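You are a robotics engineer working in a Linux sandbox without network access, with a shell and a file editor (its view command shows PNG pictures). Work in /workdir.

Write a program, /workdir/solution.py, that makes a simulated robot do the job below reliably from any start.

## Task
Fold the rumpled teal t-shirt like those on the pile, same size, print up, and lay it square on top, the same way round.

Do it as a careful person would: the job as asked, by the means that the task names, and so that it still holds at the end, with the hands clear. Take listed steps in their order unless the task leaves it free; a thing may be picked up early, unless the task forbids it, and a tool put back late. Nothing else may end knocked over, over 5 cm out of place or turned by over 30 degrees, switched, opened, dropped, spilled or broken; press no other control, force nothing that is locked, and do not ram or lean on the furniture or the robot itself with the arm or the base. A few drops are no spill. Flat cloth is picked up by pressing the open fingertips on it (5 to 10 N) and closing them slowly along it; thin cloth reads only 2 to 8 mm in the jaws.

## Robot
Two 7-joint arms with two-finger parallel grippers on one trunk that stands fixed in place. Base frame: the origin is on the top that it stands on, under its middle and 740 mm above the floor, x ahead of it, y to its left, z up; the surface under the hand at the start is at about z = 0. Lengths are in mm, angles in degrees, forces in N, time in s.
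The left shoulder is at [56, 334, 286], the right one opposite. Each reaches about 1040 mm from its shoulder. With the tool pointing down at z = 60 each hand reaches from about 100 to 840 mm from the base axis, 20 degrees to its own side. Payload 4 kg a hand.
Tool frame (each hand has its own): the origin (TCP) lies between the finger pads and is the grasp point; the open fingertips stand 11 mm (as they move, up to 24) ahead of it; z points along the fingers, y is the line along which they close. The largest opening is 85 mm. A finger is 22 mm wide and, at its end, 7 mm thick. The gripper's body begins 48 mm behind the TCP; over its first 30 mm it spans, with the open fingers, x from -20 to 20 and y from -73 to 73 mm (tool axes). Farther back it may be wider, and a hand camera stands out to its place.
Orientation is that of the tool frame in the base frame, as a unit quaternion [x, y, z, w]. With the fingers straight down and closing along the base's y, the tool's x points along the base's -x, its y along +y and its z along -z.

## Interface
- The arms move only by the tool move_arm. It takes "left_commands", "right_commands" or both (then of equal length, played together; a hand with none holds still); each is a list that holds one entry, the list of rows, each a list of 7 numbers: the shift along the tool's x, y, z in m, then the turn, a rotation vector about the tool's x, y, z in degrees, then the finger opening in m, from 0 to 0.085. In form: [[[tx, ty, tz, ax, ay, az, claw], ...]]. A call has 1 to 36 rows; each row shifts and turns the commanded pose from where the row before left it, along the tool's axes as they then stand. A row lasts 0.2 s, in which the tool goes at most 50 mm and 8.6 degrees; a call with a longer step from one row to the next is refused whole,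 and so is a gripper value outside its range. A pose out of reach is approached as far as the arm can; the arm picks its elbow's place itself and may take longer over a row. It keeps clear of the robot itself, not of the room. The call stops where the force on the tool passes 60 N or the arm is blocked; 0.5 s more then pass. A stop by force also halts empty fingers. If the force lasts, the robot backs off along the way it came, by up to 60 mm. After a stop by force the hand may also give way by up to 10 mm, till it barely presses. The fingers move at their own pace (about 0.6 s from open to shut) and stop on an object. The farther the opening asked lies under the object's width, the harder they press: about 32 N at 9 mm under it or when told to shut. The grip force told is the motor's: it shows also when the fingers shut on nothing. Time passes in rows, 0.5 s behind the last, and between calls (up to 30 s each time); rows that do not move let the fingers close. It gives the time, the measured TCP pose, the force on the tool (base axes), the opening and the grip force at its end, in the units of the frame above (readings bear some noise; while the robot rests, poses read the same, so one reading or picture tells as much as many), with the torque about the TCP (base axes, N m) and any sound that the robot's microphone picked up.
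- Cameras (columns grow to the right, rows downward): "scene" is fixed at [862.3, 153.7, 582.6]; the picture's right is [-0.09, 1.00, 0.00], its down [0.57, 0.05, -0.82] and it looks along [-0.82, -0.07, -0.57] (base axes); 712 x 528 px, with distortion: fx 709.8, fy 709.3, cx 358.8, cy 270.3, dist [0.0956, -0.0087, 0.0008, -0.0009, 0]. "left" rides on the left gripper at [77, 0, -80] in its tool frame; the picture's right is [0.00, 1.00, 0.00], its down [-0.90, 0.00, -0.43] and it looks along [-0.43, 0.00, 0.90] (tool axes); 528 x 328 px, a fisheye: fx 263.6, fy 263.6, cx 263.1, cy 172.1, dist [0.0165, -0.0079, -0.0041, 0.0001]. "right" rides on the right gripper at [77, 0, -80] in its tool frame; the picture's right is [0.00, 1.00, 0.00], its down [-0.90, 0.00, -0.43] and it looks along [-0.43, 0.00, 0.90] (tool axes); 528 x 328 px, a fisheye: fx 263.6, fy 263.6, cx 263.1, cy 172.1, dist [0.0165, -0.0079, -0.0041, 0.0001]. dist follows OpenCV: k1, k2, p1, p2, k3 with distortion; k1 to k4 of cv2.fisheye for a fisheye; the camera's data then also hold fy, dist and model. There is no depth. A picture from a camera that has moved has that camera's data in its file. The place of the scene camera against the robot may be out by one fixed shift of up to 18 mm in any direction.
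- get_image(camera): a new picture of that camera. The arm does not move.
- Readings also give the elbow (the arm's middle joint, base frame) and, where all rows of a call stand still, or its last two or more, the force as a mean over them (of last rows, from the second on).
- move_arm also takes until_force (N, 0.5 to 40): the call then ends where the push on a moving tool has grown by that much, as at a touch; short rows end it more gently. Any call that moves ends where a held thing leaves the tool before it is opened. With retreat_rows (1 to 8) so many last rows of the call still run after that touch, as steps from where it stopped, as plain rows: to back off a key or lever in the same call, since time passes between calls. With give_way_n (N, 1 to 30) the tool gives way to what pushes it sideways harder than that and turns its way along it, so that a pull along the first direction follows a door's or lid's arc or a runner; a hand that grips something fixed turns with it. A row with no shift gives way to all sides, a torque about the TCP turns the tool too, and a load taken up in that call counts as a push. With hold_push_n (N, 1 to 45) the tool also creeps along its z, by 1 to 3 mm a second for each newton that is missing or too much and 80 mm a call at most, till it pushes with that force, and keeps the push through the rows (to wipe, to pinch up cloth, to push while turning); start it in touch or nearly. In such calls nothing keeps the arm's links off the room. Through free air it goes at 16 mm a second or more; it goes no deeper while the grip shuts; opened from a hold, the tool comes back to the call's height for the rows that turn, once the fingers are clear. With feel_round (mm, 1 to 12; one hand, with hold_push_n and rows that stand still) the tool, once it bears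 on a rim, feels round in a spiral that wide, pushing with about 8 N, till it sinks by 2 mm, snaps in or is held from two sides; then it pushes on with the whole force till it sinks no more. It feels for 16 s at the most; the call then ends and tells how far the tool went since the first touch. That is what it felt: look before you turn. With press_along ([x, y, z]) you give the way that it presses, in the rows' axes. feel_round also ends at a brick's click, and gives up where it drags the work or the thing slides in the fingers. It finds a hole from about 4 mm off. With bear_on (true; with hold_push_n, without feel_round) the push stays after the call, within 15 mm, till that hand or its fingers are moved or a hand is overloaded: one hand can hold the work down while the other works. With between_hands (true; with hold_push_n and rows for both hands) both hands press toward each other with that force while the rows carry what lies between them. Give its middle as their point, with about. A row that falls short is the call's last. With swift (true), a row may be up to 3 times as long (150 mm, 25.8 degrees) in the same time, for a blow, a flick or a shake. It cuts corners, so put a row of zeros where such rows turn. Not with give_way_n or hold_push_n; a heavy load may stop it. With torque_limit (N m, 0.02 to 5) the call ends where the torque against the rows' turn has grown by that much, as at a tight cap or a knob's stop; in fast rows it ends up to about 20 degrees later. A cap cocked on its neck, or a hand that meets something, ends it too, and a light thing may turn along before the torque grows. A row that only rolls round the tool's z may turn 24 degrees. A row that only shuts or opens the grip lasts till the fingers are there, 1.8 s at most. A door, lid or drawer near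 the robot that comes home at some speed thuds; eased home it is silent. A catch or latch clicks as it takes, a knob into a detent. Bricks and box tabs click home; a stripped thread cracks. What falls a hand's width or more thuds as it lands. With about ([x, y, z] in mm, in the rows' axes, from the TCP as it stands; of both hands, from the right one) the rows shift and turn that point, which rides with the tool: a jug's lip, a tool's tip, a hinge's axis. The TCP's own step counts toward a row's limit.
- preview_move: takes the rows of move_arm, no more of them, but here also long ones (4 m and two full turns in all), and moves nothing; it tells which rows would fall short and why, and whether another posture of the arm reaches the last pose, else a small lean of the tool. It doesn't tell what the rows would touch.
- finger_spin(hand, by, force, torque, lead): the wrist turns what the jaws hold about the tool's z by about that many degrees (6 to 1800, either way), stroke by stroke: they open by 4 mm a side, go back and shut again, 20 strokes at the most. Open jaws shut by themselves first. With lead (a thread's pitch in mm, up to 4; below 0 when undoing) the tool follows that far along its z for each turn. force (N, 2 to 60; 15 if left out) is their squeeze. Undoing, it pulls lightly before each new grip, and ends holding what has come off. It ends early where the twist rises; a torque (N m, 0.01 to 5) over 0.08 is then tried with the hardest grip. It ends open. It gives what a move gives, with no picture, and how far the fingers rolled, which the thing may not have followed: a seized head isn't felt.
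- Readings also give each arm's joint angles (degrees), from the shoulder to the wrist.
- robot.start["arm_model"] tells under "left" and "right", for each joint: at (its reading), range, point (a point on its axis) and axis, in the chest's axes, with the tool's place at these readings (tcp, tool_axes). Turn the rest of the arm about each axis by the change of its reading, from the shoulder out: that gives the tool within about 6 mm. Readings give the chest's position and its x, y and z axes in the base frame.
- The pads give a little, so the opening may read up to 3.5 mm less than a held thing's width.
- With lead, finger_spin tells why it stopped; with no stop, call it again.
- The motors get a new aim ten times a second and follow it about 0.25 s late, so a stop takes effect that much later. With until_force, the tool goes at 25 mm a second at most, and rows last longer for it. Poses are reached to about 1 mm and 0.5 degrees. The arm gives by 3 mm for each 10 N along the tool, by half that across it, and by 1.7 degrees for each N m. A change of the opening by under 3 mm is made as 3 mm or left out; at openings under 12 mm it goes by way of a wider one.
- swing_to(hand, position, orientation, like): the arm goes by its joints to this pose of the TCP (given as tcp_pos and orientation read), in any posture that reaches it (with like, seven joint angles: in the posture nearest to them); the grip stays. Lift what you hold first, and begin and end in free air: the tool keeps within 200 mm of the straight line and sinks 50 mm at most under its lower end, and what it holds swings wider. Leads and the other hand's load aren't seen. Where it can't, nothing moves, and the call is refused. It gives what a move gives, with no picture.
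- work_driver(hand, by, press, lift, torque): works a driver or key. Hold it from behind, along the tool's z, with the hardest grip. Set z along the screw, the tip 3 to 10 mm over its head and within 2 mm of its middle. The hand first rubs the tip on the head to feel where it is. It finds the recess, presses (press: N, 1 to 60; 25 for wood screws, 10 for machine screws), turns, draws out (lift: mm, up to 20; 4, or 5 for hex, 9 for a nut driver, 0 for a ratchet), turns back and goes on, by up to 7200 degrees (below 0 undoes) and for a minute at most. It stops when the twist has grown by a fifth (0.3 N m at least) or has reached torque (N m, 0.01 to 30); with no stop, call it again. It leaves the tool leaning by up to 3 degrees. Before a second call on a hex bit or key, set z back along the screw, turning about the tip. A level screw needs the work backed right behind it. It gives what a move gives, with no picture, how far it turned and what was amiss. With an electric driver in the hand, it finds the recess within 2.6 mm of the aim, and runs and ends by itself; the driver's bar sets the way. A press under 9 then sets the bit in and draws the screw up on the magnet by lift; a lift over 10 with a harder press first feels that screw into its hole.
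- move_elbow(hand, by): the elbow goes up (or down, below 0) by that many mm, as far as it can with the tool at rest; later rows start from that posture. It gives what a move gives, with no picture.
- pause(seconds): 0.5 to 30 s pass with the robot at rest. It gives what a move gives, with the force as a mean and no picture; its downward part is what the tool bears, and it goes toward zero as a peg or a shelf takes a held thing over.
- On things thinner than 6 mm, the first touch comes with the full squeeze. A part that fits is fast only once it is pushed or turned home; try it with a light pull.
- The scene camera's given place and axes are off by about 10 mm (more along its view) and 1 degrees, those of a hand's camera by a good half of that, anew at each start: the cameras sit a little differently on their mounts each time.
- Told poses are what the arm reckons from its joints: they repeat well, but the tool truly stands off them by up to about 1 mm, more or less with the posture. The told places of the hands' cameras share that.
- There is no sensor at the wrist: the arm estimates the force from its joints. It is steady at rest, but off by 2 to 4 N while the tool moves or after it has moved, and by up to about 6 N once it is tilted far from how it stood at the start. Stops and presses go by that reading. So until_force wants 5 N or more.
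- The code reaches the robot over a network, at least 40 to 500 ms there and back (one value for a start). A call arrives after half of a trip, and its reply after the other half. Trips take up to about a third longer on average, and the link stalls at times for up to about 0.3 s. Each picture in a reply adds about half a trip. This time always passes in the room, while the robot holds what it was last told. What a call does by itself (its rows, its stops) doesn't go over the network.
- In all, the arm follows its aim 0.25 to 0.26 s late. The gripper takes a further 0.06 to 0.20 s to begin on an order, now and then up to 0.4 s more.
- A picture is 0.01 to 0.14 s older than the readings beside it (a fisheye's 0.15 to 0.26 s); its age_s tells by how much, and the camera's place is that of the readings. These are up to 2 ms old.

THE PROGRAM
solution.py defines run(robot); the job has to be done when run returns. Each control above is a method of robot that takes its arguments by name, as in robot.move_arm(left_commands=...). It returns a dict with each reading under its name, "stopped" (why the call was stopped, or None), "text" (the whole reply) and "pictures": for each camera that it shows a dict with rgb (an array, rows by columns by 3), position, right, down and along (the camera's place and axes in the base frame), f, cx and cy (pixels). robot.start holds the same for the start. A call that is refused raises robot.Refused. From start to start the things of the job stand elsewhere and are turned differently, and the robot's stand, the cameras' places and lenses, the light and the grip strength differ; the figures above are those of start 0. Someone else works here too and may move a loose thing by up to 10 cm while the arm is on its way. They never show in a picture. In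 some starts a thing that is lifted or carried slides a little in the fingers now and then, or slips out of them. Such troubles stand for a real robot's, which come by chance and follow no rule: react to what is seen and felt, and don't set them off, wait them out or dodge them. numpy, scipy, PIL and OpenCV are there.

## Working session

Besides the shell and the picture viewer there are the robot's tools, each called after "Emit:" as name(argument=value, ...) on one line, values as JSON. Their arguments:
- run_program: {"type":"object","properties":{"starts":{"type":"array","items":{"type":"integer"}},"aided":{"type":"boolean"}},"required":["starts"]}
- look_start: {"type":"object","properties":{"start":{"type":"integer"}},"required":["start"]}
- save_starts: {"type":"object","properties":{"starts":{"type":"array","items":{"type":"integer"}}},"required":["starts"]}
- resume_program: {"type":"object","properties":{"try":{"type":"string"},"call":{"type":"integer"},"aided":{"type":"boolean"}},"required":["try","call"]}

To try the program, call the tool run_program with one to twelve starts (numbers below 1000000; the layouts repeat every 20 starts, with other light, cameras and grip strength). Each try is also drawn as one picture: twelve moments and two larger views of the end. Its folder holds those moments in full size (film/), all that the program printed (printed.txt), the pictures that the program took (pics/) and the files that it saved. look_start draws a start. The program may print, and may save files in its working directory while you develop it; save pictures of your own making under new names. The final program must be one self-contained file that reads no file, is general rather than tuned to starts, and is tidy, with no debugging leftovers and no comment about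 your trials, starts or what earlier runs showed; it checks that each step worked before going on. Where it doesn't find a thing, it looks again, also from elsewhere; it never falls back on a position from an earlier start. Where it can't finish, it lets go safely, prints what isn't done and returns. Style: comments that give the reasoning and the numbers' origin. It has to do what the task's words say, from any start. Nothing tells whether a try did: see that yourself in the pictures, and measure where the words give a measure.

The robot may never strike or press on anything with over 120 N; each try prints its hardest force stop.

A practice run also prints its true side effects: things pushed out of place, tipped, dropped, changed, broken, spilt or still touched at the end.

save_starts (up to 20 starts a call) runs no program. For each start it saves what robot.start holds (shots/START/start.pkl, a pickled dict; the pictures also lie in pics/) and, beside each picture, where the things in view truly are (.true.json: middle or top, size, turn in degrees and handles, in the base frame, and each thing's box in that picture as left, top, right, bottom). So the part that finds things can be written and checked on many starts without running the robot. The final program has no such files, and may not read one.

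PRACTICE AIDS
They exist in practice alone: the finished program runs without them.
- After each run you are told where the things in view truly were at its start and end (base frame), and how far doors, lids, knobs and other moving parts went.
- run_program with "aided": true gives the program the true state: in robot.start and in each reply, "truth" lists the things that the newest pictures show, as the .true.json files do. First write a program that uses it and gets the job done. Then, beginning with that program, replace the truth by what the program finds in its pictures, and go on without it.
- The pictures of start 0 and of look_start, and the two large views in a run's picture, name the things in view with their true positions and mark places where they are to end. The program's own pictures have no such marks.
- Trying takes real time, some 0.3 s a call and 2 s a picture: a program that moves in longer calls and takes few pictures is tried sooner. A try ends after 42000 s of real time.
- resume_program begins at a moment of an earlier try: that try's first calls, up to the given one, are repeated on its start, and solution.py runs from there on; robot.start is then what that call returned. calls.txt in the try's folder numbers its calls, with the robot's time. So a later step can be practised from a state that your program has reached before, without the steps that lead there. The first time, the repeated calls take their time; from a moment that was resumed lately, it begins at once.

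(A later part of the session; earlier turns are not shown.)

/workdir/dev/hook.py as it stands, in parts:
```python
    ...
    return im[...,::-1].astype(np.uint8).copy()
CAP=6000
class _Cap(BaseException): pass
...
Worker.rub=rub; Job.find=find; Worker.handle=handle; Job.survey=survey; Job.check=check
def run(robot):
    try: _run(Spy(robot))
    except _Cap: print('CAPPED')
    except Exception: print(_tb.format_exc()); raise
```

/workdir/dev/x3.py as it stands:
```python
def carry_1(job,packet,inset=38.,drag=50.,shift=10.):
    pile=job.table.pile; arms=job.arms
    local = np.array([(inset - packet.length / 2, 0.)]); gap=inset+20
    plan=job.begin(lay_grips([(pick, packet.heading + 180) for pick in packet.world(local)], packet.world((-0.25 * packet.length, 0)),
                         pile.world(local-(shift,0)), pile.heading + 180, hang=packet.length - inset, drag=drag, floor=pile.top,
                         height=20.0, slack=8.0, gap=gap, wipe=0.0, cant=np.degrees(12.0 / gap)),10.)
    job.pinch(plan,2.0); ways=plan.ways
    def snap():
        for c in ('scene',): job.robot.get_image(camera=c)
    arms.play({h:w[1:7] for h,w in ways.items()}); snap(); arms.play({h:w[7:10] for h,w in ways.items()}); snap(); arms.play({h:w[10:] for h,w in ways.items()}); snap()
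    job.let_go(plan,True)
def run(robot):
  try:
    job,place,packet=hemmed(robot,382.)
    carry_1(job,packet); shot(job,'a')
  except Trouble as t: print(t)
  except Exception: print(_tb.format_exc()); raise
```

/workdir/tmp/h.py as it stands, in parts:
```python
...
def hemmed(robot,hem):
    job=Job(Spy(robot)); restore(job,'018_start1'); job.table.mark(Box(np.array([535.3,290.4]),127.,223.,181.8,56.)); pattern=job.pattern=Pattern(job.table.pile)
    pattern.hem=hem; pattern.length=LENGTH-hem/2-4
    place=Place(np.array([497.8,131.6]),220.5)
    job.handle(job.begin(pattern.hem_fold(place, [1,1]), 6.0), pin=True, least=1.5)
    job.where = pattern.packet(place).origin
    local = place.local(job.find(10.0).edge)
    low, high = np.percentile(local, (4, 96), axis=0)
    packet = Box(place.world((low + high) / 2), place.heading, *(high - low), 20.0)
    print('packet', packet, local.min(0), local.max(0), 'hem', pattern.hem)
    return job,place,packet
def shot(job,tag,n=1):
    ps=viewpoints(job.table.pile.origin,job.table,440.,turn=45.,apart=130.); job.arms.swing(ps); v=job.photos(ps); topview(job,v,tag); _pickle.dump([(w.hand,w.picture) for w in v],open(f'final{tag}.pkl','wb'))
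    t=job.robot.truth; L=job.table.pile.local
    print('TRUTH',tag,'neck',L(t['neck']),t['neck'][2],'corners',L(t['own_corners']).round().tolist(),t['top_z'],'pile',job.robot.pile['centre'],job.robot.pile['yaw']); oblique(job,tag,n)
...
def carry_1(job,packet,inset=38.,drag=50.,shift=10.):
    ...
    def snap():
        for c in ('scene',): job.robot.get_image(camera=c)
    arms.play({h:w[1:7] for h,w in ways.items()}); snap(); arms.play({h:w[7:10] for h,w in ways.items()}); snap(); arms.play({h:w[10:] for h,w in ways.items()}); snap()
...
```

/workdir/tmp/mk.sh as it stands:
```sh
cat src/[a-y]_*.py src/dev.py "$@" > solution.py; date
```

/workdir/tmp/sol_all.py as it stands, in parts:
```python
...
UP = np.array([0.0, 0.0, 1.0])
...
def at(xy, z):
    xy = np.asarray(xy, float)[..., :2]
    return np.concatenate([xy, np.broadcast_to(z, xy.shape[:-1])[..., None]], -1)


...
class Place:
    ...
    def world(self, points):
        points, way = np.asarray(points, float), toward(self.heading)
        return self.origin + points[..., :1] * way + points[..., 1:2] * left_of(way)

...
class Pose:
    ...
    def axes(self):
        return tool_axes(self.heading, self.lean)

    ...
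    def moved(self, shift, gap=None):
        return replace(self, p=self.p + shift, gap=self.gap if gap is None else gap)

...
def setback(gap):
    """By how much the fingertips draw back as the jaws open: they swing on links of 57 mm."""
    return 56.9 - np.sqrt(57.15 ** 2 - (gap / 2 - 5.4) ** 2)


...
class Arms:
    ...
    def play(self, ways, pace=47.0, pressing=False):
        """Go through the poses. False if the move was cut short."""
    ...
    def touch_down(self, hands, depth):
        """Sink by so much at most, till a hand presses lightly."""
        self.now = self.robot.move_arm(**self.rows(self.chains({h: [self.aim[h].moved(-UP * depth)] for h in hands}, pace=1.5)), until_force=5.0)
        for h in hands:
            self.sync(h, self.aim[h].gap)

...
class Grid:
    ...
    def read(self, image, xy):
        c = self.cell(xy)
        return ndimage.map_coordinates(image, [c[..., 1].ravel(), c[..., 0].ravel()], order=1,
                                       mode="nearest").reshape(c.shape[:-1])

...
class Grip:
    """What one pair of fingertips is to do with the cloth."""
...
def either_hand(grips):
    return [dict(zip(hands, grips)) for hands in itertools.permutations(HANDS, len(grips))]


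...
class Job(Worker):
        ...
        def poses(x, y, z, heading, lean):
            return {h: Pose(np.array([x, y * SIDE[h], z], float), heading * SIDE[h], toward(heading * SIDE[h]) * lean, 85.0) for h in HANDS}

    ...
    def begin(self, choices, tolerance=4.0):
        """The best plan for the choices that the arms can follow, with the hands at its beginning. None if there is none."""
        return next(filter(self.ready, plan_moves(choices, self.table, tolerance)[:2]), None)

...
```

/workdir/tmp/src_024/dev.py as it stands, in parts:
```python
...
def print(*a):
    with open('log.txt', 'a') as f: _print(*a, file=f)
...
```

```bash
cd /workdir; python3 - <<'E'
t=open('dev/x3.py').read(); t=t[:t.index('def run(robot)')]
t=t.replace("for c in ('scene',): job.robot.get_image(camera=c)","pass")
t+='''def part(job,x,y=0.,g0=30.,g1=85.,lift=0.):
    pile=job.table.pile; arms=job.arms
    plan=job.begin(either_hand([Grip(at(np.repeat(pile.world([(x,y)]),5,0)+np.linspace(0,1,5)[:,None],pile.top+34),np.full(5,pile.heading+90),8.,gap=1.,wipe=0.)]),10.)
    h,=plan.ways; p=plan.ways[h][0]; z=p.axes()[:,2]
    arms.play({h:[plan.poses[h][0].moved(0,g0),p.moved(z*setback(g0)+UP*20,g0),p.moved(z*setback(g0),g0)]})
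    arms.touch_down([h],30.); p=arms.aim[h].moved(-z*setback(g0)+UP*lift)
    arms.play({h:[p.moved(z*setback(g),g) for g in np.linspace(g0,g1,10)]},pressing=True)
    arms.play({h:[arms.aim[h].moved(UP*40),plan.poses[h][-1].moved(0,g1)]})
def run(robot):
  try:
    job,place,packet=hemmed(robot,392.)
    carry_1(job,packet); shot(job,'a',0)
    for x in (60,0,-60): part(job,x)
    shot(job,'b',0)
    for x in (75,30): part(job,x)
    shot(job,'c',1)
  except Trouble as t: print(t)
  except Exception: print(_tb.format_exc()); raise
'''
open('dev/x4.py','w').write(t)
E
sed -i 's/job.handle(job.begin(pattern.hem_fold(place, \[1,1\]), 6.0)/job.handle(job.begin(pattern.hem_fold(place, lambda a:1.), 6.0)/' dev/common.py; cat dev/hook.py dev/common.py dev/x4.py > tmp/h.py; sed -i 's/^CAP=6000/CAP=60000/' tmp/h.py; bash tmp/mk.sh tmp/h.py
```

```text
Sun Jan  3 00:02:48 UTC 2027
```

Emit:
resume_program(try="018_start1", call=310, aided=true)

```text
start 1: the program ran to its end; ended at 1358 s after 83 calls; force stops 0; side effects: none; picture: runs/025_start1/film.png
truly, at the start (base frame, mm): toddler t-shirt middle [292.0, 15.0, 26.0], its own corners (two of the hem, then the upper outer ends) [[279.0, 29.0, 1.0], [283.0, -38.0, 1.0], [287.0, -80.0, 5.0], [267.0, 110.0, 1.0]], the middle of its top edge [240.0, -88.0, 1.0], 24% lying open; folded toddler t-shirt middle [536.0, 292.0, 52.0], turned 37.0 degrees; folded toddler t-shirt middle [535.0, 305.0, 31.0], turned 38.0 degrees; folded toddler t-shirt middle [536.0, 298.0, 10.0], turned 36.0 degrees; size sign middle [332.0, 686.0, 45.0], turned 45.0 degrees
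truly, at the end (base frame, mm): toddler t-shirt middle [525.0, 295.0, 77.0], its own corners (two of the hem, then the upper outer ends) [[439.0, 256.0, 61.0], [527.0, 356.0, 66.0], [456.0, 351.0, 67.0], [468.0, 360.0, 63.0]], the middle of its top edge [507.0, 384.0, 68.0], 27% lying open; folded toddler t-shirt middle [536.0, 292.0, 52.0], turned 37.0 degrees; folded toddler t-shirt middle [535.0, 305.0, 31.0], turned 38.0 degrees; folded toddler t-shirt middle [536.0, 298.0, 10.0], turned 36.0 degrees
```

```bash
cd /workdir; ls runs/025_start1; cat runs/025_start1/log.txt | tail -20; wc -l src/*.py
```

```text
calls.txt
film
film.png
finala.pkl
finalb.pkl
finalc.pkl
log.txt
o01.pkl
o01.png
pics
printed.txt
sidec.png
solution.py
survey.pkl
topa.png
topb.png
topc.png
  #65 move_arm t=1306.4 real=3439 | l [490,350,80] F[0,0,3] w85.2/1 q[-3,34,0,108,0,39,56]
  #66 move_arm t=1308.4 real=3458 | l [490,352,274] F[0,-1,-2] w85.2/0 q[-4,18,-1,90,0,71,56]
  #67 swing_to t=1310.0 real=3459 | r [120,-665,380] F[2,0,0] w85.2/0 q[-71,3,10,90,-1,87,1]
  #68 swing_to t=1311.5 real=3460 | l [518,314,274] F[-1,0,-1] w85.2/0 q[0,22,-2,85,1,73,50]
  #69 preview_move every row is in reach
  #70 move_arm t=1314.8 real=3471 | l [517,314,114] F[-1,0,1] w30.0/0 q[1,33,-1,101,1,46,50]
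  #71 move_arm t=1318.5 real=3512 | l [518,314,98] F[0,1,5] w30.0/0 q[1,34,-1,101,1,44,50] stopped in row 14 (left hand): the force on the tool changed by as much as was asked; the commanded pose now lies on the row's line, as far along as the tool got
  #72 move_arm t=1321.9 real=3556 | l [517,314,85] F[0,0,4] w86.4/0 q[1,36,-1,102,1,42,51]
  #73 move_arm t=1324.7 real=3574 | l [518,317,273] F[0,-1,-1] w85.2/0 q[0,22,-2,85,0,73,51]
  #74 swing_to t=1330.3 real=3577 | l [482,365,353] F[1,2,0] w85.2/0 q[-2,12,1,84,3,80,-38]
  #75 swing_to t=1337.1 real=3581 | r [486,164,341] F[1,0,-1] w85.2/0 q[55,41,0,44,13,84,-47]
  #76 move_arm t=1338.5 real=3582 | l [482,366,354] F[1,2,-1] w85.2/0 q[-2,12,1,84,3,80,-38] | r [486,164,341] F[1,0,0] w85.2/0 q[55,41,0,44,12,84,-47]
  #77 image left {"own_corners":[[439,256,61],[527,356,66],[456,351,67],[468,360,63]],"neck":[507,384,68],"lies_open":0.27,"top_z":109.0}
  #78 image right {"own_corners":[[439,256,61],[527,356,66],[456,351,67],[468,360,63]],"neck":[507,384,68],"lies_open":0.27,"top_z":109.0}
TRUTH c neck [ 91.8 -33.7] 68.0 corners [[30.0, 98.0], [57.0, -33.0], [96.0, 27.0], [96.0, 12.0]] 109.0 pile [536.0, 292.0, 52.0] 37.0
  #79 swing_to t=1347.1 real=3588 | r [119,-665,380] F[2,-1,1] w85.2/0 q[-77,4,3,89,0,87,0]
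  #80 swing_to t=1353.1 real=3591 | l [448,83,298] F[2,2,0] w85.2/0 q[63,47,3,73,49,107,-134]
  #81 move_arm t=1355.3 real=3592 | l [448,84,129] F[2,0,1] w85.2/0 q[62,62,2,76,46,95,-148]
  #82 image left {"own_corners":[[439,256,61],[527,356,66],[456,351,67],[468,360,63]],"neck":[507,384,68],"lies_open":0.27,"top_z":109.0}
  #83 move_arm t=1357.8 real=3595 | l [447,84,299] F[2,1,1] w85.2/0 q[63,47,2,73,49,107,-134]
  100 src/a_head.py
  213 src/b_body.py
  163 src/c_views.py
  119 src/d_plan.py
   38 src/dev.py
  158 src/e_shirt.py
  138 src/e_sight.py
  115 src/f_hands.py
  150 src/g_ways.py
   84 src/h_sites.py
  341 src/j_job.py
 1619 total
```

```bash
cd /workdir; python3 -c "
from PIL import Image
import glob
fs=['runs/025_start1/%s.png'%n for n in ['topa','topb','topc','sidec']]
ims=[Image.open(f).convert('RGB') for f in fs]
ims=[i.resize((int(i.width*420/i.height),420)) for i in ims]
W=sum(i.width for i in ims)
o=Image.new('RGB',(W,420));x=0
for i in ims: o.paste(i,(x,0));x+=i.width
o.save('tmp/a.png');print(o.size)"
```

```text
(2934, 420)
```

View /workdir/tmp/a.png

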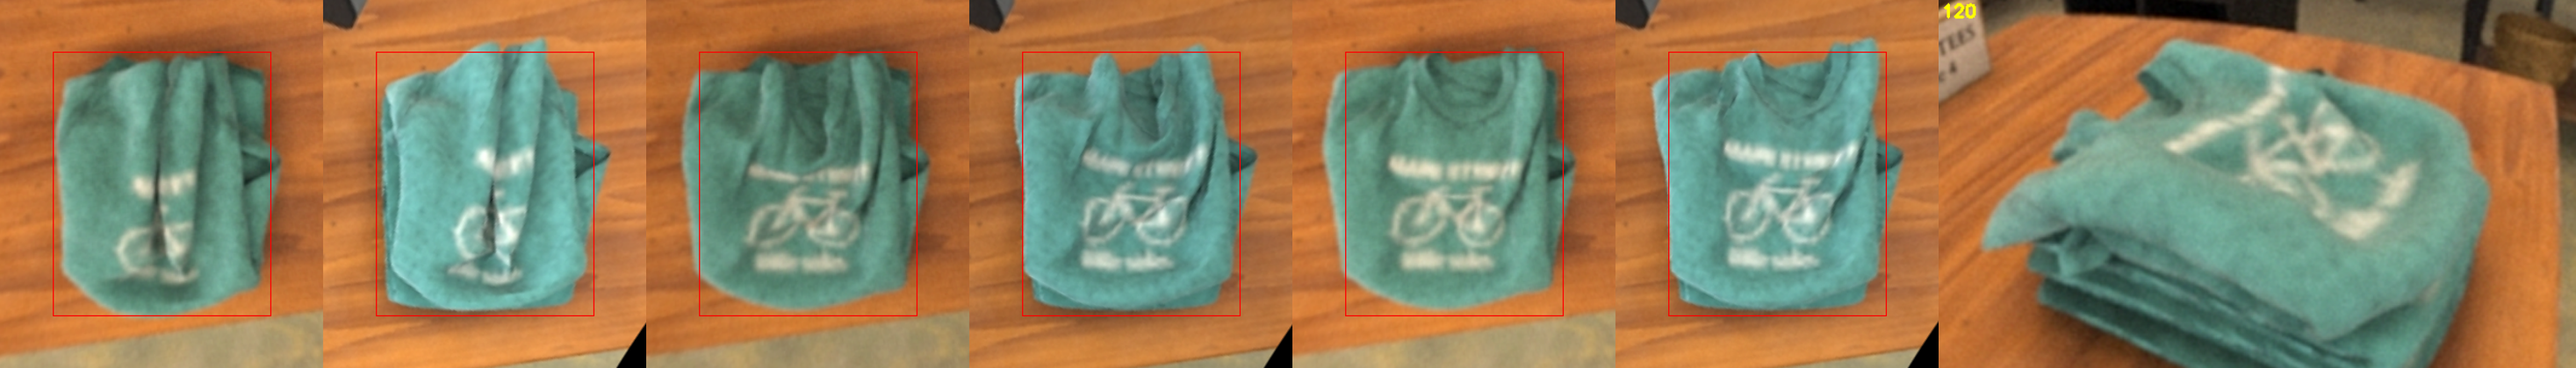

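```bash
cd /workdir; cat src/a_head.py src/b_body.py
```

```text
"""Fold a rumpled t-shirt like those on the pile and lay it on top of them."""
import itertools
from dataclasses import dataclass, replace

import cv2
import numpy as np
from scipy import ndimage, optimize, spatial
from scipy.spatial.transform import Rotation

HANDS = ("left", "right")
SIDE = {"left": 1, "right": -1}
OTHER = {"left": "right", "right": "left"}
UP = np.array([0.0, 0.0, 1.0])


class Hopeless(Exception):
    """The job can't be finished."""


class Trouble(Exception):
    """A step did not come off."""


class Missed(Trouble):
    """A step did not begin: the cloth lies much as it did."""


class Lost(Trouble):
    """The shirt is not to be seen on the table."""


class Askew(Trouble):
    """The shirt lies on the pile, but not well enough."""


def norm(v):
    return np.sqrt((np.asarray(v) ** 2).sum(-1))


def dot(a, b):
    return (a * b).sum(-1)


def unit(v):
    return v / np.maximum(norm(v), 1e-9)[..., None]


def toward(degrees):
    return np.stack([np.cos(np.radians(degrees)), np.sin(np.radians(degrees))], -1)


def bearing(v):
    return np.degrees(np.arctan2(v[..., 1], v[..., 0]))


def wrap(degrees, period=360.0):
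    return (degrees + period / 2) % period - period / 2


def left_of(v):
    return np.stack([-v[..., 1], v[..., 0]], -1)


def at(xy, z):
    xy = np.asarray(xy, float)[..., :2]
    return np.concatenate([xy, np.broadcast_to(z, xy.shape[:-1])[..., None]], -1)


def excess(v):
    return np.maximum(v, 0.0)


@dataclass
class Place:
    """A frame on the table: 'along' runs toward the heading, 'across' to the left of that."""
    origin: np.ndarray
    heading: float

    def world(self, points):
        points, way = np.asarray(points, float), toward(self.heading)
        return self.origin + points[..., :1] * way + points[..., 1:2] * left_of(way)

    def local(self, xy):
        offset, way = np.asarray(xy, float)[..., :2] - self.origin, toward(self.heading)
        return np.stack([dot(offset, way), dot(offset, left_of(way))], -1)


@dataclass
class Box(Place):
    """A folded shirt or a pile of them, about its middle, heading from the fold to the collar."""
    length: float
    width: float
    top: float

    def corners(self, margin=0.0):
        return self.world(np.array([(1, 1), (-1, 1), (-1, -1), (1, -1)]) * (self.length / 2 + margin, self.width / 2 + margin))

    def distance(self, xy):
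        over = np.abs(self.local(xy)) - (self.length / 2, self.width / 2)
        return norm(excess(over)) + np.minimum(over.max(-1), 0)


# ---------------------------------------------------------------- the robot's body

# From the arm model: where the arms stand, then shoulder height, upper arm, forearm, and wrist to TCP.
FOOT = {"left": np.array([60.0, 330.0]), "right": np.array([60.0, -330.0])}
SHOULDER_Z, UPPER_ARM, FOREARM, HAND = 286.0, 421.0, 314.0, 310.0
# Shut fingertips stand this far ahead of the TCP; they are 22 mm wide.
FINGERTIP, FINGER_HALF_WIDTH = 24.3, 11.0
# Balls (x, y, z in tool axes, radius) round fingers, knuckles, body, plug, camera, wrist module and wrist.
HULL = np.array([(0, 22, -8, 20), (0, -22, -8, 20), (0, 35, -60, 26), (0, -35, -60, 26), (0, 0, -110, 46),
                 (-42, 0, -122, 20), (77, 0, -85, 26), (50, 0, -165, 46), (0, 0, -175, 50), (0, 0, -240, 52), (0, 0, -310, 62)], float)
# Three more balls lie along the forearm, up to the elbow, and two along the upper arm.
RADII = np.concatenate([HULL[:, 3], [60, 62, 70, 65, 62]])
# The arms' columns and the mast between them: (place, radius, height, the berth that the robot keeps from it).
POSTS = [(FOOT["left"], 52.0, 340.0, 30.0), (FOOT["right"], 52.0, 340.0, 30.0), (np.zeros(2), 52.0, 130.0, 6.0), (np.zeros(2), 32.0, 2000.0, 10.0)]


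def tool_axes(heading, lean):
    """The tool's axes, as columns. heading: the side on which its camera rides; lean: the level
    direction in which the fingers point, as long as their angle from the plumb line. Takes arrays."""
    angle = np.radians(norm(lean))
    z = at(np.radians(lean) * np.sinc(angle / np.pi)[..., None], -np.cos(angle))
    level = at(toward(heading), 0.0)
    x = level - (dot(level, z) / (1 - z[..., 2]))[..., None] * (z - UP)
    return np.stack([x, np.cross(z, x), z], -1)


@dataclass
class Pose:
    p: np.ndarray
    heading: float
    lean: np.ndarray
    gap: float

    def axes(self):
        return tool_axes(self.heading, self.lean)

    def posture(self, hand):
        return Posture(hand, self.p, self.heading, self.axes())

    def blend(self, other, s):
        return Pose(self.p + (other.p - self.p) * s, self.heading + (other.heading - self.heading) * s,
                    self.lean + (other.lean - self.lean) * s, self.gap + (other.gap - self.gap) * s)

    def moved(self, shift, gap=None):
        return replace(self, p=self.p + shift, gap=self.gap if gap is None else gap)

    def opened(self, gap, toward_moving):
        """These shut jaws opened so that one fingertip stays in its place, and the other goes off in about that direction."""
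        axes = self.axes()
        line = at(unit(axes[:2, 1]) * np.sign(axes[:2, 1] @ toward_moving[:2]), 0.0)
        return self.moved(line * gap / 2 + axes[:, 2] * setback(gap), gap)


# An idle hand waits high up on its own side, or ahead of its column.
PARKED, AHEAD = ({h: Pose(at(FOOT[h] + 340 * toward(angle * SIDE[h]), 380.0), angle * SIDE[h], np.zeros(2), 85.0) for h in HANDS}
                 for angle in (80.0, 10.0))


def setback(gap):
    """By how much the fingertips draw back as the jaws open: they swing on links of 57 mm."""
    return 56.9 - np.sqrt(57.15 ** 2 - (gap / 2 - 5.4) ** 2)


def tcp_for(tip, axes):
    """The TCP at which the shut fingertips are over the point tip, with their lower corner at its height."""
    return tip - FINGERTIP * axes[..., 2] + UP * FINGER_HALF_WIDTH * np.abs(axes[..., 2, :1])


class Posture:
    """How an arm stands, elbow up, with its tool in the given pose. Takes arrays."""

    def __init__(self, hand, p, heading, axes):
        self.hand = hand
        shoulder, fingers = at(FOOT[hand], SHOULDER_Z), axes[..., 2]
        wrist = p - HAND * fingers
        span = wrist - shoulder
        self.stretch, self.radius, azimuth = norm(span), norm(span[..., :2]), bearing(span)
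        crook = np.arccos(np.clip((self.stretch ** 2 - UPPER_ARM ** 2 - FOREARM ** 2) / (2 * UPPER_ARM * FOREARM), -1, 1))
        tilt = np.arctan2(self.radius, span[..., 2]) - np.arctan2(FOREARM * np.sin(crook), UPPER_ARM + FOREARM * np.cos(crook))
        outward, sideways = toward(azimuth), at(toward(azimuth + 90), 0.0)
        elbow = shoulder + UPPER_ARM * at(outward * np.sin(tilt)[..., None], np.cos(tilt))
        forearm = unit(wrist - elbow)
        hinge = unit(np.cross(forearm, fingers))
        self.bend = np.degrees(np.arccos(np.clip(dot(forearm, fingers), -1, 1)))
        self.twist = np.degrees(np.arctan2(dot(fingers, sideways), dot(fingers, np.cross(sideways, forearm))))
        roll = np.degrees(np.arctan2(dot(axes[..., 0], hinge), dot(axes[..., 0], np.cross(fingers, hinge))))
        # The heading counts whole turns, so that a way on which the last joint would wind up shows as such.
        self.roll = heading - azimuth + wrap(roll - heading + azimuth)
        self.plane = azimuth, np.degrees(tilt), np.degrees(crook)
        links = [wrist + (elbow - wrist) * s for s in (1 / 3, 2 / 3, 1)] + [shoulder + (elbow - shoulder) * s for s in (2 / 3, 1 / 3)]
        self.balls = np.concatenate([p[..., None, :] + HULL[:, :3] @ np.swapaxes(axes, -1, -2), np.stack(links, -2)], -2)

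    def joints(self):
        (azimuth, tilt, crook), side = self.plane, SIDE[self.hand]
        return [float(q) for q in (-side * azimuth, tilt, 0, crook, side * self.twist, self.bend, -side * wrap(self.roll))]

    def faults(self, table):
        """By how many mm or degrees the pose breaks each of its limits. The elbow's range allows a stretch of
        244 to 735 mm, the wrist bends 117 degrees and rolls 175; a straight wrist, or one over the shoulder,
        makes other joints whirl. The margins allow for the elbow's wandering off the top."""
        balls, hull = self.balls, len(HULL)
        overlaps = [RADII[2:] + 8 - balls[..., 2:, 2], RADII + 12 - table.over_pile(balls), RADII + 25 - table.over_fixtures(balls)]
        for place, radius, height, berth in POSTS:
            part = slice(hull) if place is FOOT[self.hand] else slice(None)
            gap = np.hypot(norm(balls[..., part, :2] - place), excess(balls[..., part, 2] - height + radius))
            overlaps.append(RADII[part] + radius + berth - gap)
        limits = [262 - self.stretch, self.stretch - 718, 150 - self.radius, 18 - self.bend, 2 * (self.bend - 108),
                  np.abs(self.roll) - 152, np.abs(self.twist) - 70, norm(excess(np.concatenate(overlaps, -1)))]
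        return excess(np.stack(limits, -1))

    def clash(self, other):
        """By how many mm the two arms come too near each other."""
        apart = np.sqrt(excess(dot(self.balls, self.balls)[..., :, None] + dot(other.balls, other.balls)[..., None, :]
                               - 2 * self.balls @ np.swapaxes(other.balls, -1, -2)))
        # Where the elbows will be is less sure than where the hands will.
        link = np.arange(len(RADII)) >= len(HULL)
        return np.sqrt((excess(RADII[:, None] + RADII + 12 + 20 * np.outer(link, link) - apart) ** 2).sum((-1, -2)))


class Arms:
    """Sends poses to the arms and keeps track of what each was last told."""

    def __init__(self, robot):
        self.robot, self.now, self.aim = robot, robot.start, {}
        for h in HANDS:
            self.sync(h, min(85.0, self.width(h)))

    def width(self, h):
        return self.now[h + "_gripper_width"]

    def sync(self, h, gap):
        axes = Rotation.from_quat(self.now[h + "_orientation"]).as_matrix()
        lean = unit(axes[:2, 2]) * np.degrees(np.arccos(np.clip(-axes[2, 2], -1, 1)))
        upright = Rotation.from_rotvec([-lean[1], lean[0], 0], degrees=True).as_matrix() @ axes
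        near = self.aim[h].heading if h in self.aim else 0.0
        self.aim[h] = Pose(np.array(self.now[h + "_tcp_pos"], float), near + wrap(bearing(upright[:, 0]) - near), lean, gap)

    def chains(self, ways, pace=47.0, turn=8.0):
        """The ways (hand: poses) cut into steps that fit a row, both hands in time."""
        chains = {h: [self.aim[h]] for h in ways}
        for keys in zip(*ways.values()):
            legs = [(chains[h], chains[h][-1], key) for h, key in zip(ways, keys)]
            count = int(np.ceil(max(max(norm(b.p - a.p) / pace, (abs(b.heading - a.heading) + norm(b.lean - a.lean)) / turn, 0.5)
                                    for _, a, b in legs)))
            for chain, a, b in legs:
                chain += [a.blend(b, (i + 1) / count) for i in range(count)]
        return chains

    @staticmethod
    def rows(chains, first=0):
        def row(a, b):
            back = a.axes().T
            spin = Rotation.from_matrix(back @ b.axes()).as_rotvec(degrees=True)
            return [float(v) for v in (*(back @ (b.p - a.p) / 1000), *spin, np.clip(b.gap, 0, 85) / 1000)]
        return {h + "_commands": [[row(a, b) for a, b in zip(chain[first:first + 36], chain[first + 1:])]]
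                for h, chain in chains.items()}

    def can_play(self, ways):
        reply = self.robot.preview_move(**self.rows(self.chains(ways, pace=1000.0, turn=60.0)))
        return "every row is in reach" in reply["text"]

    def play(self, ways, pace=47.0, pressing=False):
        """Go through the poses. False if the move was cut short."""
        chains = self.chains(ways, pace)
        count = len(next(iter(chains.values()))) - 1
        for first in range(0, count, 36):
            self.now = self.robot.move_arm(**self.rows(chains, first))
            short = bool(self.now["stopped"]) or "out of reach" in self.now["text"]
            for h, chain in chains.items():
                self.aim[h] = chain[min(first + 36, count)]
                # A hand that presses stands off its aim, and the next rows count from the aim.
                if short or not pressing:
                    self.sync(h, self.aim[h].gap)
            if short:
                return False
        return True

    def touch_down(self, hands, depth):
        """Sink by so much at most, till a hand presses lightly."""
        self.now = self.robot.move_arm(**self.rows(self.chains({h: [self.aim[h].moved(-UP * depth)] for h in hands}, pace=1.5)), until_force=5.0)
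        for h in hands:
            self.sync(h, self.aim[h].gap)

    def swing_one(self, h, pose):
        """Go to the pose by the joints, and with the elbow up. False if no way is found."""
        try:
            self.now = self.robot.swing_to(hand=h, position=pose.p.tolist(), like=pose.posture(h).joints(),
                                           orientation=Rotation.from_matrix(pose.axes()).as_quat().tolist())
        except self.robot.Refused:
            return False
        self.aim[h] = replace(pose, gap=self.aim[h].gap)
        self.sync(h, self.aim[h].gap)
        if self.now["stopped"] or norm(self.aim[h].p - pose.p) > 15:
            raise Trouble(f"the {h} arm was stopped on its way")
        return True

    def swing(self, poses):
        """Take both hands to these poses, one after the other. False if no way is found."""
        # The hand whose goal is farther from the other arm goes first, and so makes way.
        order = sorted(HANDS, key=lambda h: -norm(poses[h].posture(h).balls[:, None] - self.aim[OTHER[h]].posture(OTHER[h]).balls).min())
        for hands in (order, order[::-1]):
            if all(self.swing_one(h, poses[h]) for h in hands):
                return True
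        # A swing keeps near the straight line and wide of the other arm. So go round by the front, stop short, and close in by rows.
        short = {h: poses[h].moved(at(70 * unit(poses[h].p - poses[OTHER[h]].p), 40.0)) for h in HANDS}
        for hands in (order, order[::-1]):
            for h in hands:
                self.swing_one(h, AHEAD[h])
            if all(self.swing_one(h, short[h]) for h in hands):
                return self.play({h: [replace(poses[h], gap=self.aim[h].gap)] for h in HANDS})
        return False
```

```bash
cd /workdir; cat src/j_job.py
```

```text
# ---------------------------------------------------------------- the job

# One go at the job takes 10 to 15 minutes. For so many seconds a shirt that lies askew on the pile
# is taken off again; after so many the robot gives up.
TIME_FOR_CARE, TIME_IN_ALL = 3000.0, 5400.0
# Poses of the left hand, mirrored for the right one, from which the table is surveyed: x, y, z, heading, lean.
# Ahead, inward, outward, then two low ones: near and far views together tell a camera's shift from its turn.
LOOKOUTS = [(420, 230, 560, -20, 22), (330, 230, 540, -95, 22), (340, 480, 520, 70, 25), (330, 230, 300, -30, 25), (260, 300, 330, 40, 10)]
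MORE_LOOKOUTS = [(520, 330, 460, 10, 25), (250, 560, 460, 110, 20), (380, 180, 450, -50, 10)]


class Job(Worker):
    def __init__(self, robot):
        super().__init__(robot)
        # where: the shirt is expected there; levels: all readings of the pile's height; sites: the costs of those that were weighed.
        self.where, self.pattern, self.levels, self.sites = np.array([420.0, 0.0]), None, [], {}

    def spent(self):
        return self.arms.now["time_s"] - self.robot.start["time_s"]

    def haste(self):
        """Grows from 0 to 1 with the time spent. The more it is, the nearer to the task's limits the work may come."""
        return min(self.spent() / TIME_FOR_CARE, 1.0)

    def survey(self):
        """Look over the whole table, learn how the hand cameras sit, and find the pile and the shirt."""
        def poses(x, y, z, heading, lean):
            return {h: Pose(np.array([x, y * SIDE[h], z], float), heading * SIDE[h], toward(heading * SIDE[h]) * lean, 85.0) for h in HANDS}

        views = []
        for lookouts in (LOOKOUTS, MORE_LOOKOUTS):
            if not self.arms.swing(poses(400, 330, 480, 0, 22)):
                raise Trouble("the cameras can't be brought over the table")
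            for lookout in lookouts:
                views += self.photos(poses(*lookout))
            for _ in range(2):
                calibrate(views, self.mounts, Grid((-200, -700), (900, 700), 2.0))
            self.table = Table(views)
            found = [entry for piece in self.table.pieces for entry in [folded_shirt(views, piece.mean(0))] if entry[1] is not None]
            if found:
                break
        else:
            raise Trouble("no pile of folded shirts in sight")
        pile = max(found, key=lambda entry: entry[0])[1]
        self.table.mark(pile)
        self.levels.append(pile.top)
        self.where = next((piece.mean(0) for piece in self.table.pieces if pile.distance(piece.mean(0)) > 0), self.where)
        self.measure_pile()

    def measure_pile(self):
        """Look at the bare pile from near by."""
        middle = self.table.pile.origin
        views = self.look(middle, 480.0)
        self.levels.append(print_level(views, middle)[0])
        self.note_pile(folded_shirt(views, middle, float(np.median(self.levels)))[1], 30.0, 0.0)

    def note_pile(self, box, tolerance, least):
        """Take the box for the pile if it is of the pile's size, and so not run together with other cloth, and has moved by at least so much."""
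        pile = self.table.pile
        if box is not None and max(abs(box.length - pile.length), abs(box.width - pile.width)) < tolerance:
            if norm(box.corners() - pile.corners()).max() > least:
                print('PILE', box)
                self.table.mark(box)
                self.sites = {}

    def find(self, level=4.0):
        """Look at the shirt, and whether the pile is still in its place."""
        elsewhere = iter(np.array([(420.0, 0.0), (280.0, 480.0), (280.0, -480.0)]))
        for _ in range(6):
            views = self.look(self.where)
            self.note_pile(folded_shirt(views, self.table.pile.origin, self.table.pile.top)[1], 12.0, 20.0)
            sight = Sight(views, Grid.round(self.where, 560, 2.0), level, self.table.pile)
            # Even in a heap it covers 30000 square mm. What is much smaller is a part of it that hangs from the pile.
            pieces = [piece for piece in sight.pieces(12000) if (self.table.room(sight.grid.xy[piece]) > -10).mean() > 0.3]
            if pieces:
                cloth, aimed = Cloth(sight, pieces[0]), self.where
                self.where = cloth.middle
                if norm(cloth.middle - aimed) < 170:
                    return cloth
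            elif (spot := next(elsewhere, None)) is not None:
                self.where = spot
            else:
                break
        raise Lost("the shirt is not to be seen on the table")

    def begin(self, choices, tolerance=4.0):
        """The best plan for the choices that the arms can follow, with the hands at its beginning. None if there is none."""
        return next(filter(self.ready, plan_moves(choices, self.table, tolerance)[:2]), None)

    def begin_at(self, places, choices, tries):
        """The same at the first of the places where there is one, and that place."""
        for _, place in itertools.islice(places, tries):
            plan = self.begin(choices(place))
            if plan:
                return plan, place
        return None, None

    def draw_out(self, cloth):
        """Hang the shirt by one corner and trail it out on the table. What hung lowest is a true corner of it, and now lies farthest back."""
        corners = [*cloth.ends()] + [cloth.outermost(toward(way)) for way in range(0, 360, 45)]
        if len(self.released):
            corners.sort(key=lambda corner: -norm(corner - self.released).min())
        for corner in corners:
            bite = cloth.bite(corner, self.misses)
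            if self.table.room(bite[0] + 45 * toward(bite[1])) < 3:
                continue
            plan, lane = self.begin_at(lanes(self.table, cloth.middle), lambda lane: lay_grips(
                [bite], cloth.middle, [lane.origin], lane.heading, hang=510.0, drag=50.0, slack=20.0, gap=self.gap()), 6)
            if plan:
                self.where = lane.world((-220, 0))
                return self.handle(plan)
        raise Trouble("no end of the shirt is within reach")

    def take_off(self):
        """Pinch whatever lies on the pile, and trail it out on the table."""
        pile = self.table.pile
        if self.misses > 3:
            raise Hopeless("the shirt is neither on the table nor on the pile")
        for spot, turn in itertools.product(np.roll([(-40, 0), (0, 45), (0, -45), (50, 0)], -self.misses, 0), (180, 90)):
            plan, lane = self.begin_at(lanes(self.table, pile.origin), lambda lane: lay_grips(
                [(pile.world(spot), pile.heading + turn)], pile.origin, [lane.origin], lane.heading, hang=400.0, drag=50.0,
                base=pile.top + 8, slack=40.0, gap=44.0), 6)
            if plan:
                self.where = lane.world((-200, 0))
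                return self.handle(plan)
        raise Hopeless("the shirt can't be taken off the pile")

    def gap(self):
        return 32.0 + 8 * min(self.misses, 2)

    def spread(self, cloth):
        """Lift the shirt by both ends and lay it down sideways: it then lies open but for one fold along that line."""
        bites = [cloth.bite(corner, self.misses) for corner in cloth.ends()]
        if min(self.table.room(pick + 45 * toward(out)) for pick, out in bites) < 3:
            return False
        half = min(norm(bites[0][0] - bites[1][0]), 450.0) / 2
        plan, place = self.begin_at(spreads(self.table, *cloth.ends()), lambda place: [
            choice for s in (1, -1) for choice in lay_grips(bites, cloth.middle, place.world([(0, s * half), (0, -s * half)]),
                                                            place.heading, hang=310.0, drag=35.0, slack=20.0, gap=self.gap(), wipe=0.0)], 12)
        if plan:
            self.where = place.world((-130, 0))
            self.handle(plan)
        return plan is not None

    def rated(self, sites, done):
        """The first few sites at which the next fold can be done, best first."""
        found = []
        for cost, site in itertools.islice(sites, 16):
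            key = (*site.origin, site.heading, *done)
            if key not in self.sites:
                self.sites[key] = site_cost(site, done, self.table, self.pattern)
            if np.isfinite(self.sites[key]):
                found.append((cost + 6 * self.sites[key], site))
            if len(found) == 7:
                break
        return sorted(found, key=lambda entry: entry[0])

    def lay_flat(self, cloth, fit, side, to):
        """Lift the shirt by the sleeve and the hem of one side and trail it out where it is to be folded, with
        those corners on the side 'to' of it. If that is its other side, it has been turned over."""
        bites = [(pick, fit.place.heading + 90 * side) for pick in fit.side_picks(side)]
        if min(self.table.room(pick + 40 * toward(out)) for pick, out in bites) < 0:
            return False
        ends = self.pattern.side_picks(to)
        sites = self.rated(fold_sites(self.table, self.pattern, [], lambda place: 0.0, 45.0, to), [])
        plan, site = self.begin_at(sites, lambda site: lay_grips(
            bites, cloth.middle, site.world(ends), site.heading + 90 * to, hang=SLEEVE_TIP[1] + abs(ends[:, 1].mean()) + 10,
            drag=60.0, gap=self.gap(), wipe=12.0), 7)
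        if plan:
            # How smooth it comes to lie depends on how the hands lean there. If it takes many lays, other sites get their turn.
            self.table.worn.append((site, 30.0))
            self.where = site.world((LENGTH / 2, 0))
            self.handle(plan)
        return plan is not None

    def rub_any(self, options):
        """Do the first of these rubs that the arms can. False if there is none."""
        plan = next(filter(None, map(self.begin, options)), None)
        if plan:
            self.rub(plan)
        return plan is not None

    def open_up(self):
        """Work the shirt open till it lies flat and smooth, print down."""
        stroked, smoothings = 0, 0
        while self.spent() < TIME_IN_ALL:
            cloth = self.find()
            fit = cloth.fit(OUTLINE)[0]
            print_up = len(cloth.ink) * cloth.grid.step ** 2 > 500
            misfits = {s: fit.side_misfits(s) for s in (1, -1)}
            whole = fit.stray < 2000 and fit.missing < 9000 and all(sleeve < 45 and hem < 26 for sleeve, hem in misfits.values())
            print('fit', round(fit.score), fit.place, 'stray', fit.stray, 'missing', fit.missing, np.round(list(misfits.values())).tolist(), print_up, 'area', cloth.area, 'len', norm(np.subtract(*cloth.ends())), 'ridges', fit.ridges()[0] if fit.score > 900 else '')
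            try:
                if whole and not print_up:
                    area, ridge, across = fit.ridges()
                    # A pleat shows as a ridge. Cloth that is missing without one is folded under; half the collar makes 2000 square mm.
                    if area < 2500 + 250 * smoothings + 2000 * self.haste() and fit.missing < 900 + 600 * self.haste():
                        return fit
                    smoothings += 1
                    if area > 2500 and stroked < 5 and self.rub_any(strokes(cloth, ridge, across)):
                        stroked += 1
                        continue
                stroked = 0
                # The corners that were last held may have a tuck in them, which a pinch there would keep.
                sides = sorted((s for s in misfits if fit.score > 330 and misfits[s].max() < 52),
                               key=lambda s: misfits[s].sum() + 40 * np.all(norm(fit.side_picks(s)[:, None] - self.released).min(1, initial=999) < 50))
                if any(self.lay_flat(cloth, fit, s, s * turn) for turn in ((-1, 1) if print_up else (1, -1)) for s in sides):
                    continue
                if len(self.released) != 1 or norm(np.subtract(*cloth.ends())) < 440 or not self.spread(cloth):
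                    self.draw_out(cloth)
            except Trouble as trouble:
                print(trouble)
        raise Trouble("the shirt would not lie flat")

    def slide(self, fit, done):
        """Slide the shirt a little way, to where the hands can reach its next fold. Gives its new place."""
        marks = np.array([(0, 150), (0, -150), (LENGTH, 150), (LENGTH, -150)])

        def distance(place):
            moved = norm(place.world(marks) - fit.place.world(marks)).max(-1)
            return 0.7 * moved + 5 * excess(moved - 150) + 10 * excess(25 - moved)

        for _, site in self.rated(fold_sites(self.table, self.pattern, done, distance, 24.0), done):
            if self.rub_any(slides(self.pattern.outline(done), fit.place, site)):
                return site
        raise Trouble("the hands can't reach the next fold")

    def can_carry(self, place):
        """Whether the arms could take the shirt to the pile once it is folded there."""
        plan = self.begin(self.pattern.carry(self.pattern.packet(place), self.table.pile))
        if plan is None:
            self.table.worn.append((place, 300.0))
        return plan is not None

    def fold(self, fit):
        """Fold in both sides, then the hem up to the shoulders. Gives the shirt's place."""
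        pattern, done = self.pattern, []
        for _ in range(10):
            place, plan = fit.place, None
            try:
                for side in (s for s in (1, -1) if s not in done):
                    plan = self.begin(pattern.side_fold(place, side, fit.side_picks(side)), 6.0)
                    if plan:
                        self.handle(plan)
                        done.append(side)
                        break
                if not plan and len(done) == 2 and self.can_carry(place):
                    plan = self.begin(pattern.hem_fold(place, lambda across: fit.end(across, -1)), 6.0)
                    if plan:
                        self.handle(plan, pin=True, least=1.5)
                        return place
                if not plan:
                    place = self.slide(fit, done)
            except Missed as missed:
                print(missed)
            self.where = place.world((LENGTH / 2, 0))
            fit = Fit(self.find(), pattern.outline(done), place)
            print('fold', done, round(fit.score), fit.place, 'stray', fit.stray, 'missing', fit.missing)
            if fit.stray > 1500 or fit.missing > 4000:
                raise Trouble("a side fold is not straight")
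        raise Trouble("the folds did not come off")

    def see_packet(self, place):
        """Measure the folded shirt, and see that it is square and of the pile's size."""
        pile, self.where = self.table.pile, self.pattern.packet(place).origin
        cloth = self.find(10.0)
        fold, sides = cloth.askew(place.heading + 180), np.mean([cloth.askew(place.heading + turn) for turn in (90, -90)])
        # Both the fold and the sides have a say in how it hangs.
        frame = Place(place.origin, place.heading + (fold + sides) / 2)
        low, high = np.percentile(frame.local(cloth.edge), (4, 96), axis=0)
        packet = Box(frame.world((low + high) / 2), frame.heading, *(high - low), 20.0)
        print('packet', packet, 'skew', round(fold, 1), round(sides, 1), 'hem', self.pattern.hem)
        if max(abs(packet.length - pile.length), abs(packet.width - pile.width)) > 20:
            raise Trouble("the folded shirt is not of the pile's size")
        if abs(fold - sides) > 5 + 6 * self.haste():
            raise Trouble("the folded shirt is not square")
        return packet

    def stack(self, place):
        """Carry the packet to the pile."""
        self.measure_pile()
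        for _ in range(3):
            plan = self.begin(self.pattern.carry(self.see_packet(place), self.table.pile, self.misses), 10.0)
            if plan is None:
                self.table.worn.append((place, 300.0))
                raise Trouble("the hands can't carry the folded shirt to the pile")
            try:
                # The outer ply alone reads 3 mm, all plies read 7 to 8. With less than all, a flap slips out on the way.
                return self.handle(plan, pin=True, turn_back=True, least=6.7 - 0.6 * self.misses)
            except Missed as missed:
                print(missed)
        raise Trouble("the folded shirt can't be picked up")

    def check(self):
        """See that a print lies one shirt higher than before, and that all above the pile keeps to its edges."""
        pile = self.table.pile
        self.where, views = pile.origin, self.look(pile.origin, 480.0)
        self.final = views
        level, agreement = print_level(views, pile.origin)
        grid = Grid.round(pile.origin, 260, 1.5)
        pieces = [grid.xy[piece] for piece in Sight(views, grid, pile.top + 14).pieces(15000) if pile.distance(grid.xy[piece].mean(0)) < 0]
        ink = grid.xy[Sight(views, grid, level).ink]
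        if not pieces or not len(ink) or agreement < 0.6 or level < pile.top + 11:
            raise Trouble("the shirt does not lie print up on the pile")
        local, box = pile.local(pieces[0]), box_round(pieces[0])
        over = np.array([local.max(0), -local.min(0)]) - (pile.length / 2, pile.width / 2)
        filled = len(local) * grid.step ** 2 / (box.length * box.width)
        print('CHECK', level, round(agreement, 2), over.ravel(), round(filled, 3), round(wrap(box.heading - pile.heading, 90), 1), pile.local(ink.mean(0)))
        # The task allows 25 mm at the edges and 15 for what sticks out; the views are good to about 5.
        haste = self.haste()
        if (np.abs(over).max() > 14 + 10 * haste or abs(pile.local(ink.mean(0))[1]) > 14 + 8 * haste
                or filled < 0.895 - 0.04 * haste or abs(wrap(box.heading - pile.heading, 90)) > 4 + 4 * haste):
            raise Askew("the shirt does not lie square on the pile")

    def do(self):
        self.survey()
        failure = None
        while self.spent() < (TIME_FOR_CARE if isinstance(failure, Askew) else TIME_IN_ALL):
            try:
                if isinstance(failure, Lost):
                    self.take_off()
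                self.pattern = Pattern(self.table.pile)
                self.stack(self.fold(self.open_up()))
                return self.check()
            except (Trouble, self.robot.Refused) as trouble:
                print(trouble)
                failure = trouble
        raise Hopeless(f"the time is up, and {failure}")


def run(robot):
    job = Job(robot)
    try:
        job.do()
        print("The shirt lies folded on the pile.")
    except (Hopeless, Trouble, robot.Refused) as trouble:
        print("Not done:", trouble)
    finally:
        job.retire()
```

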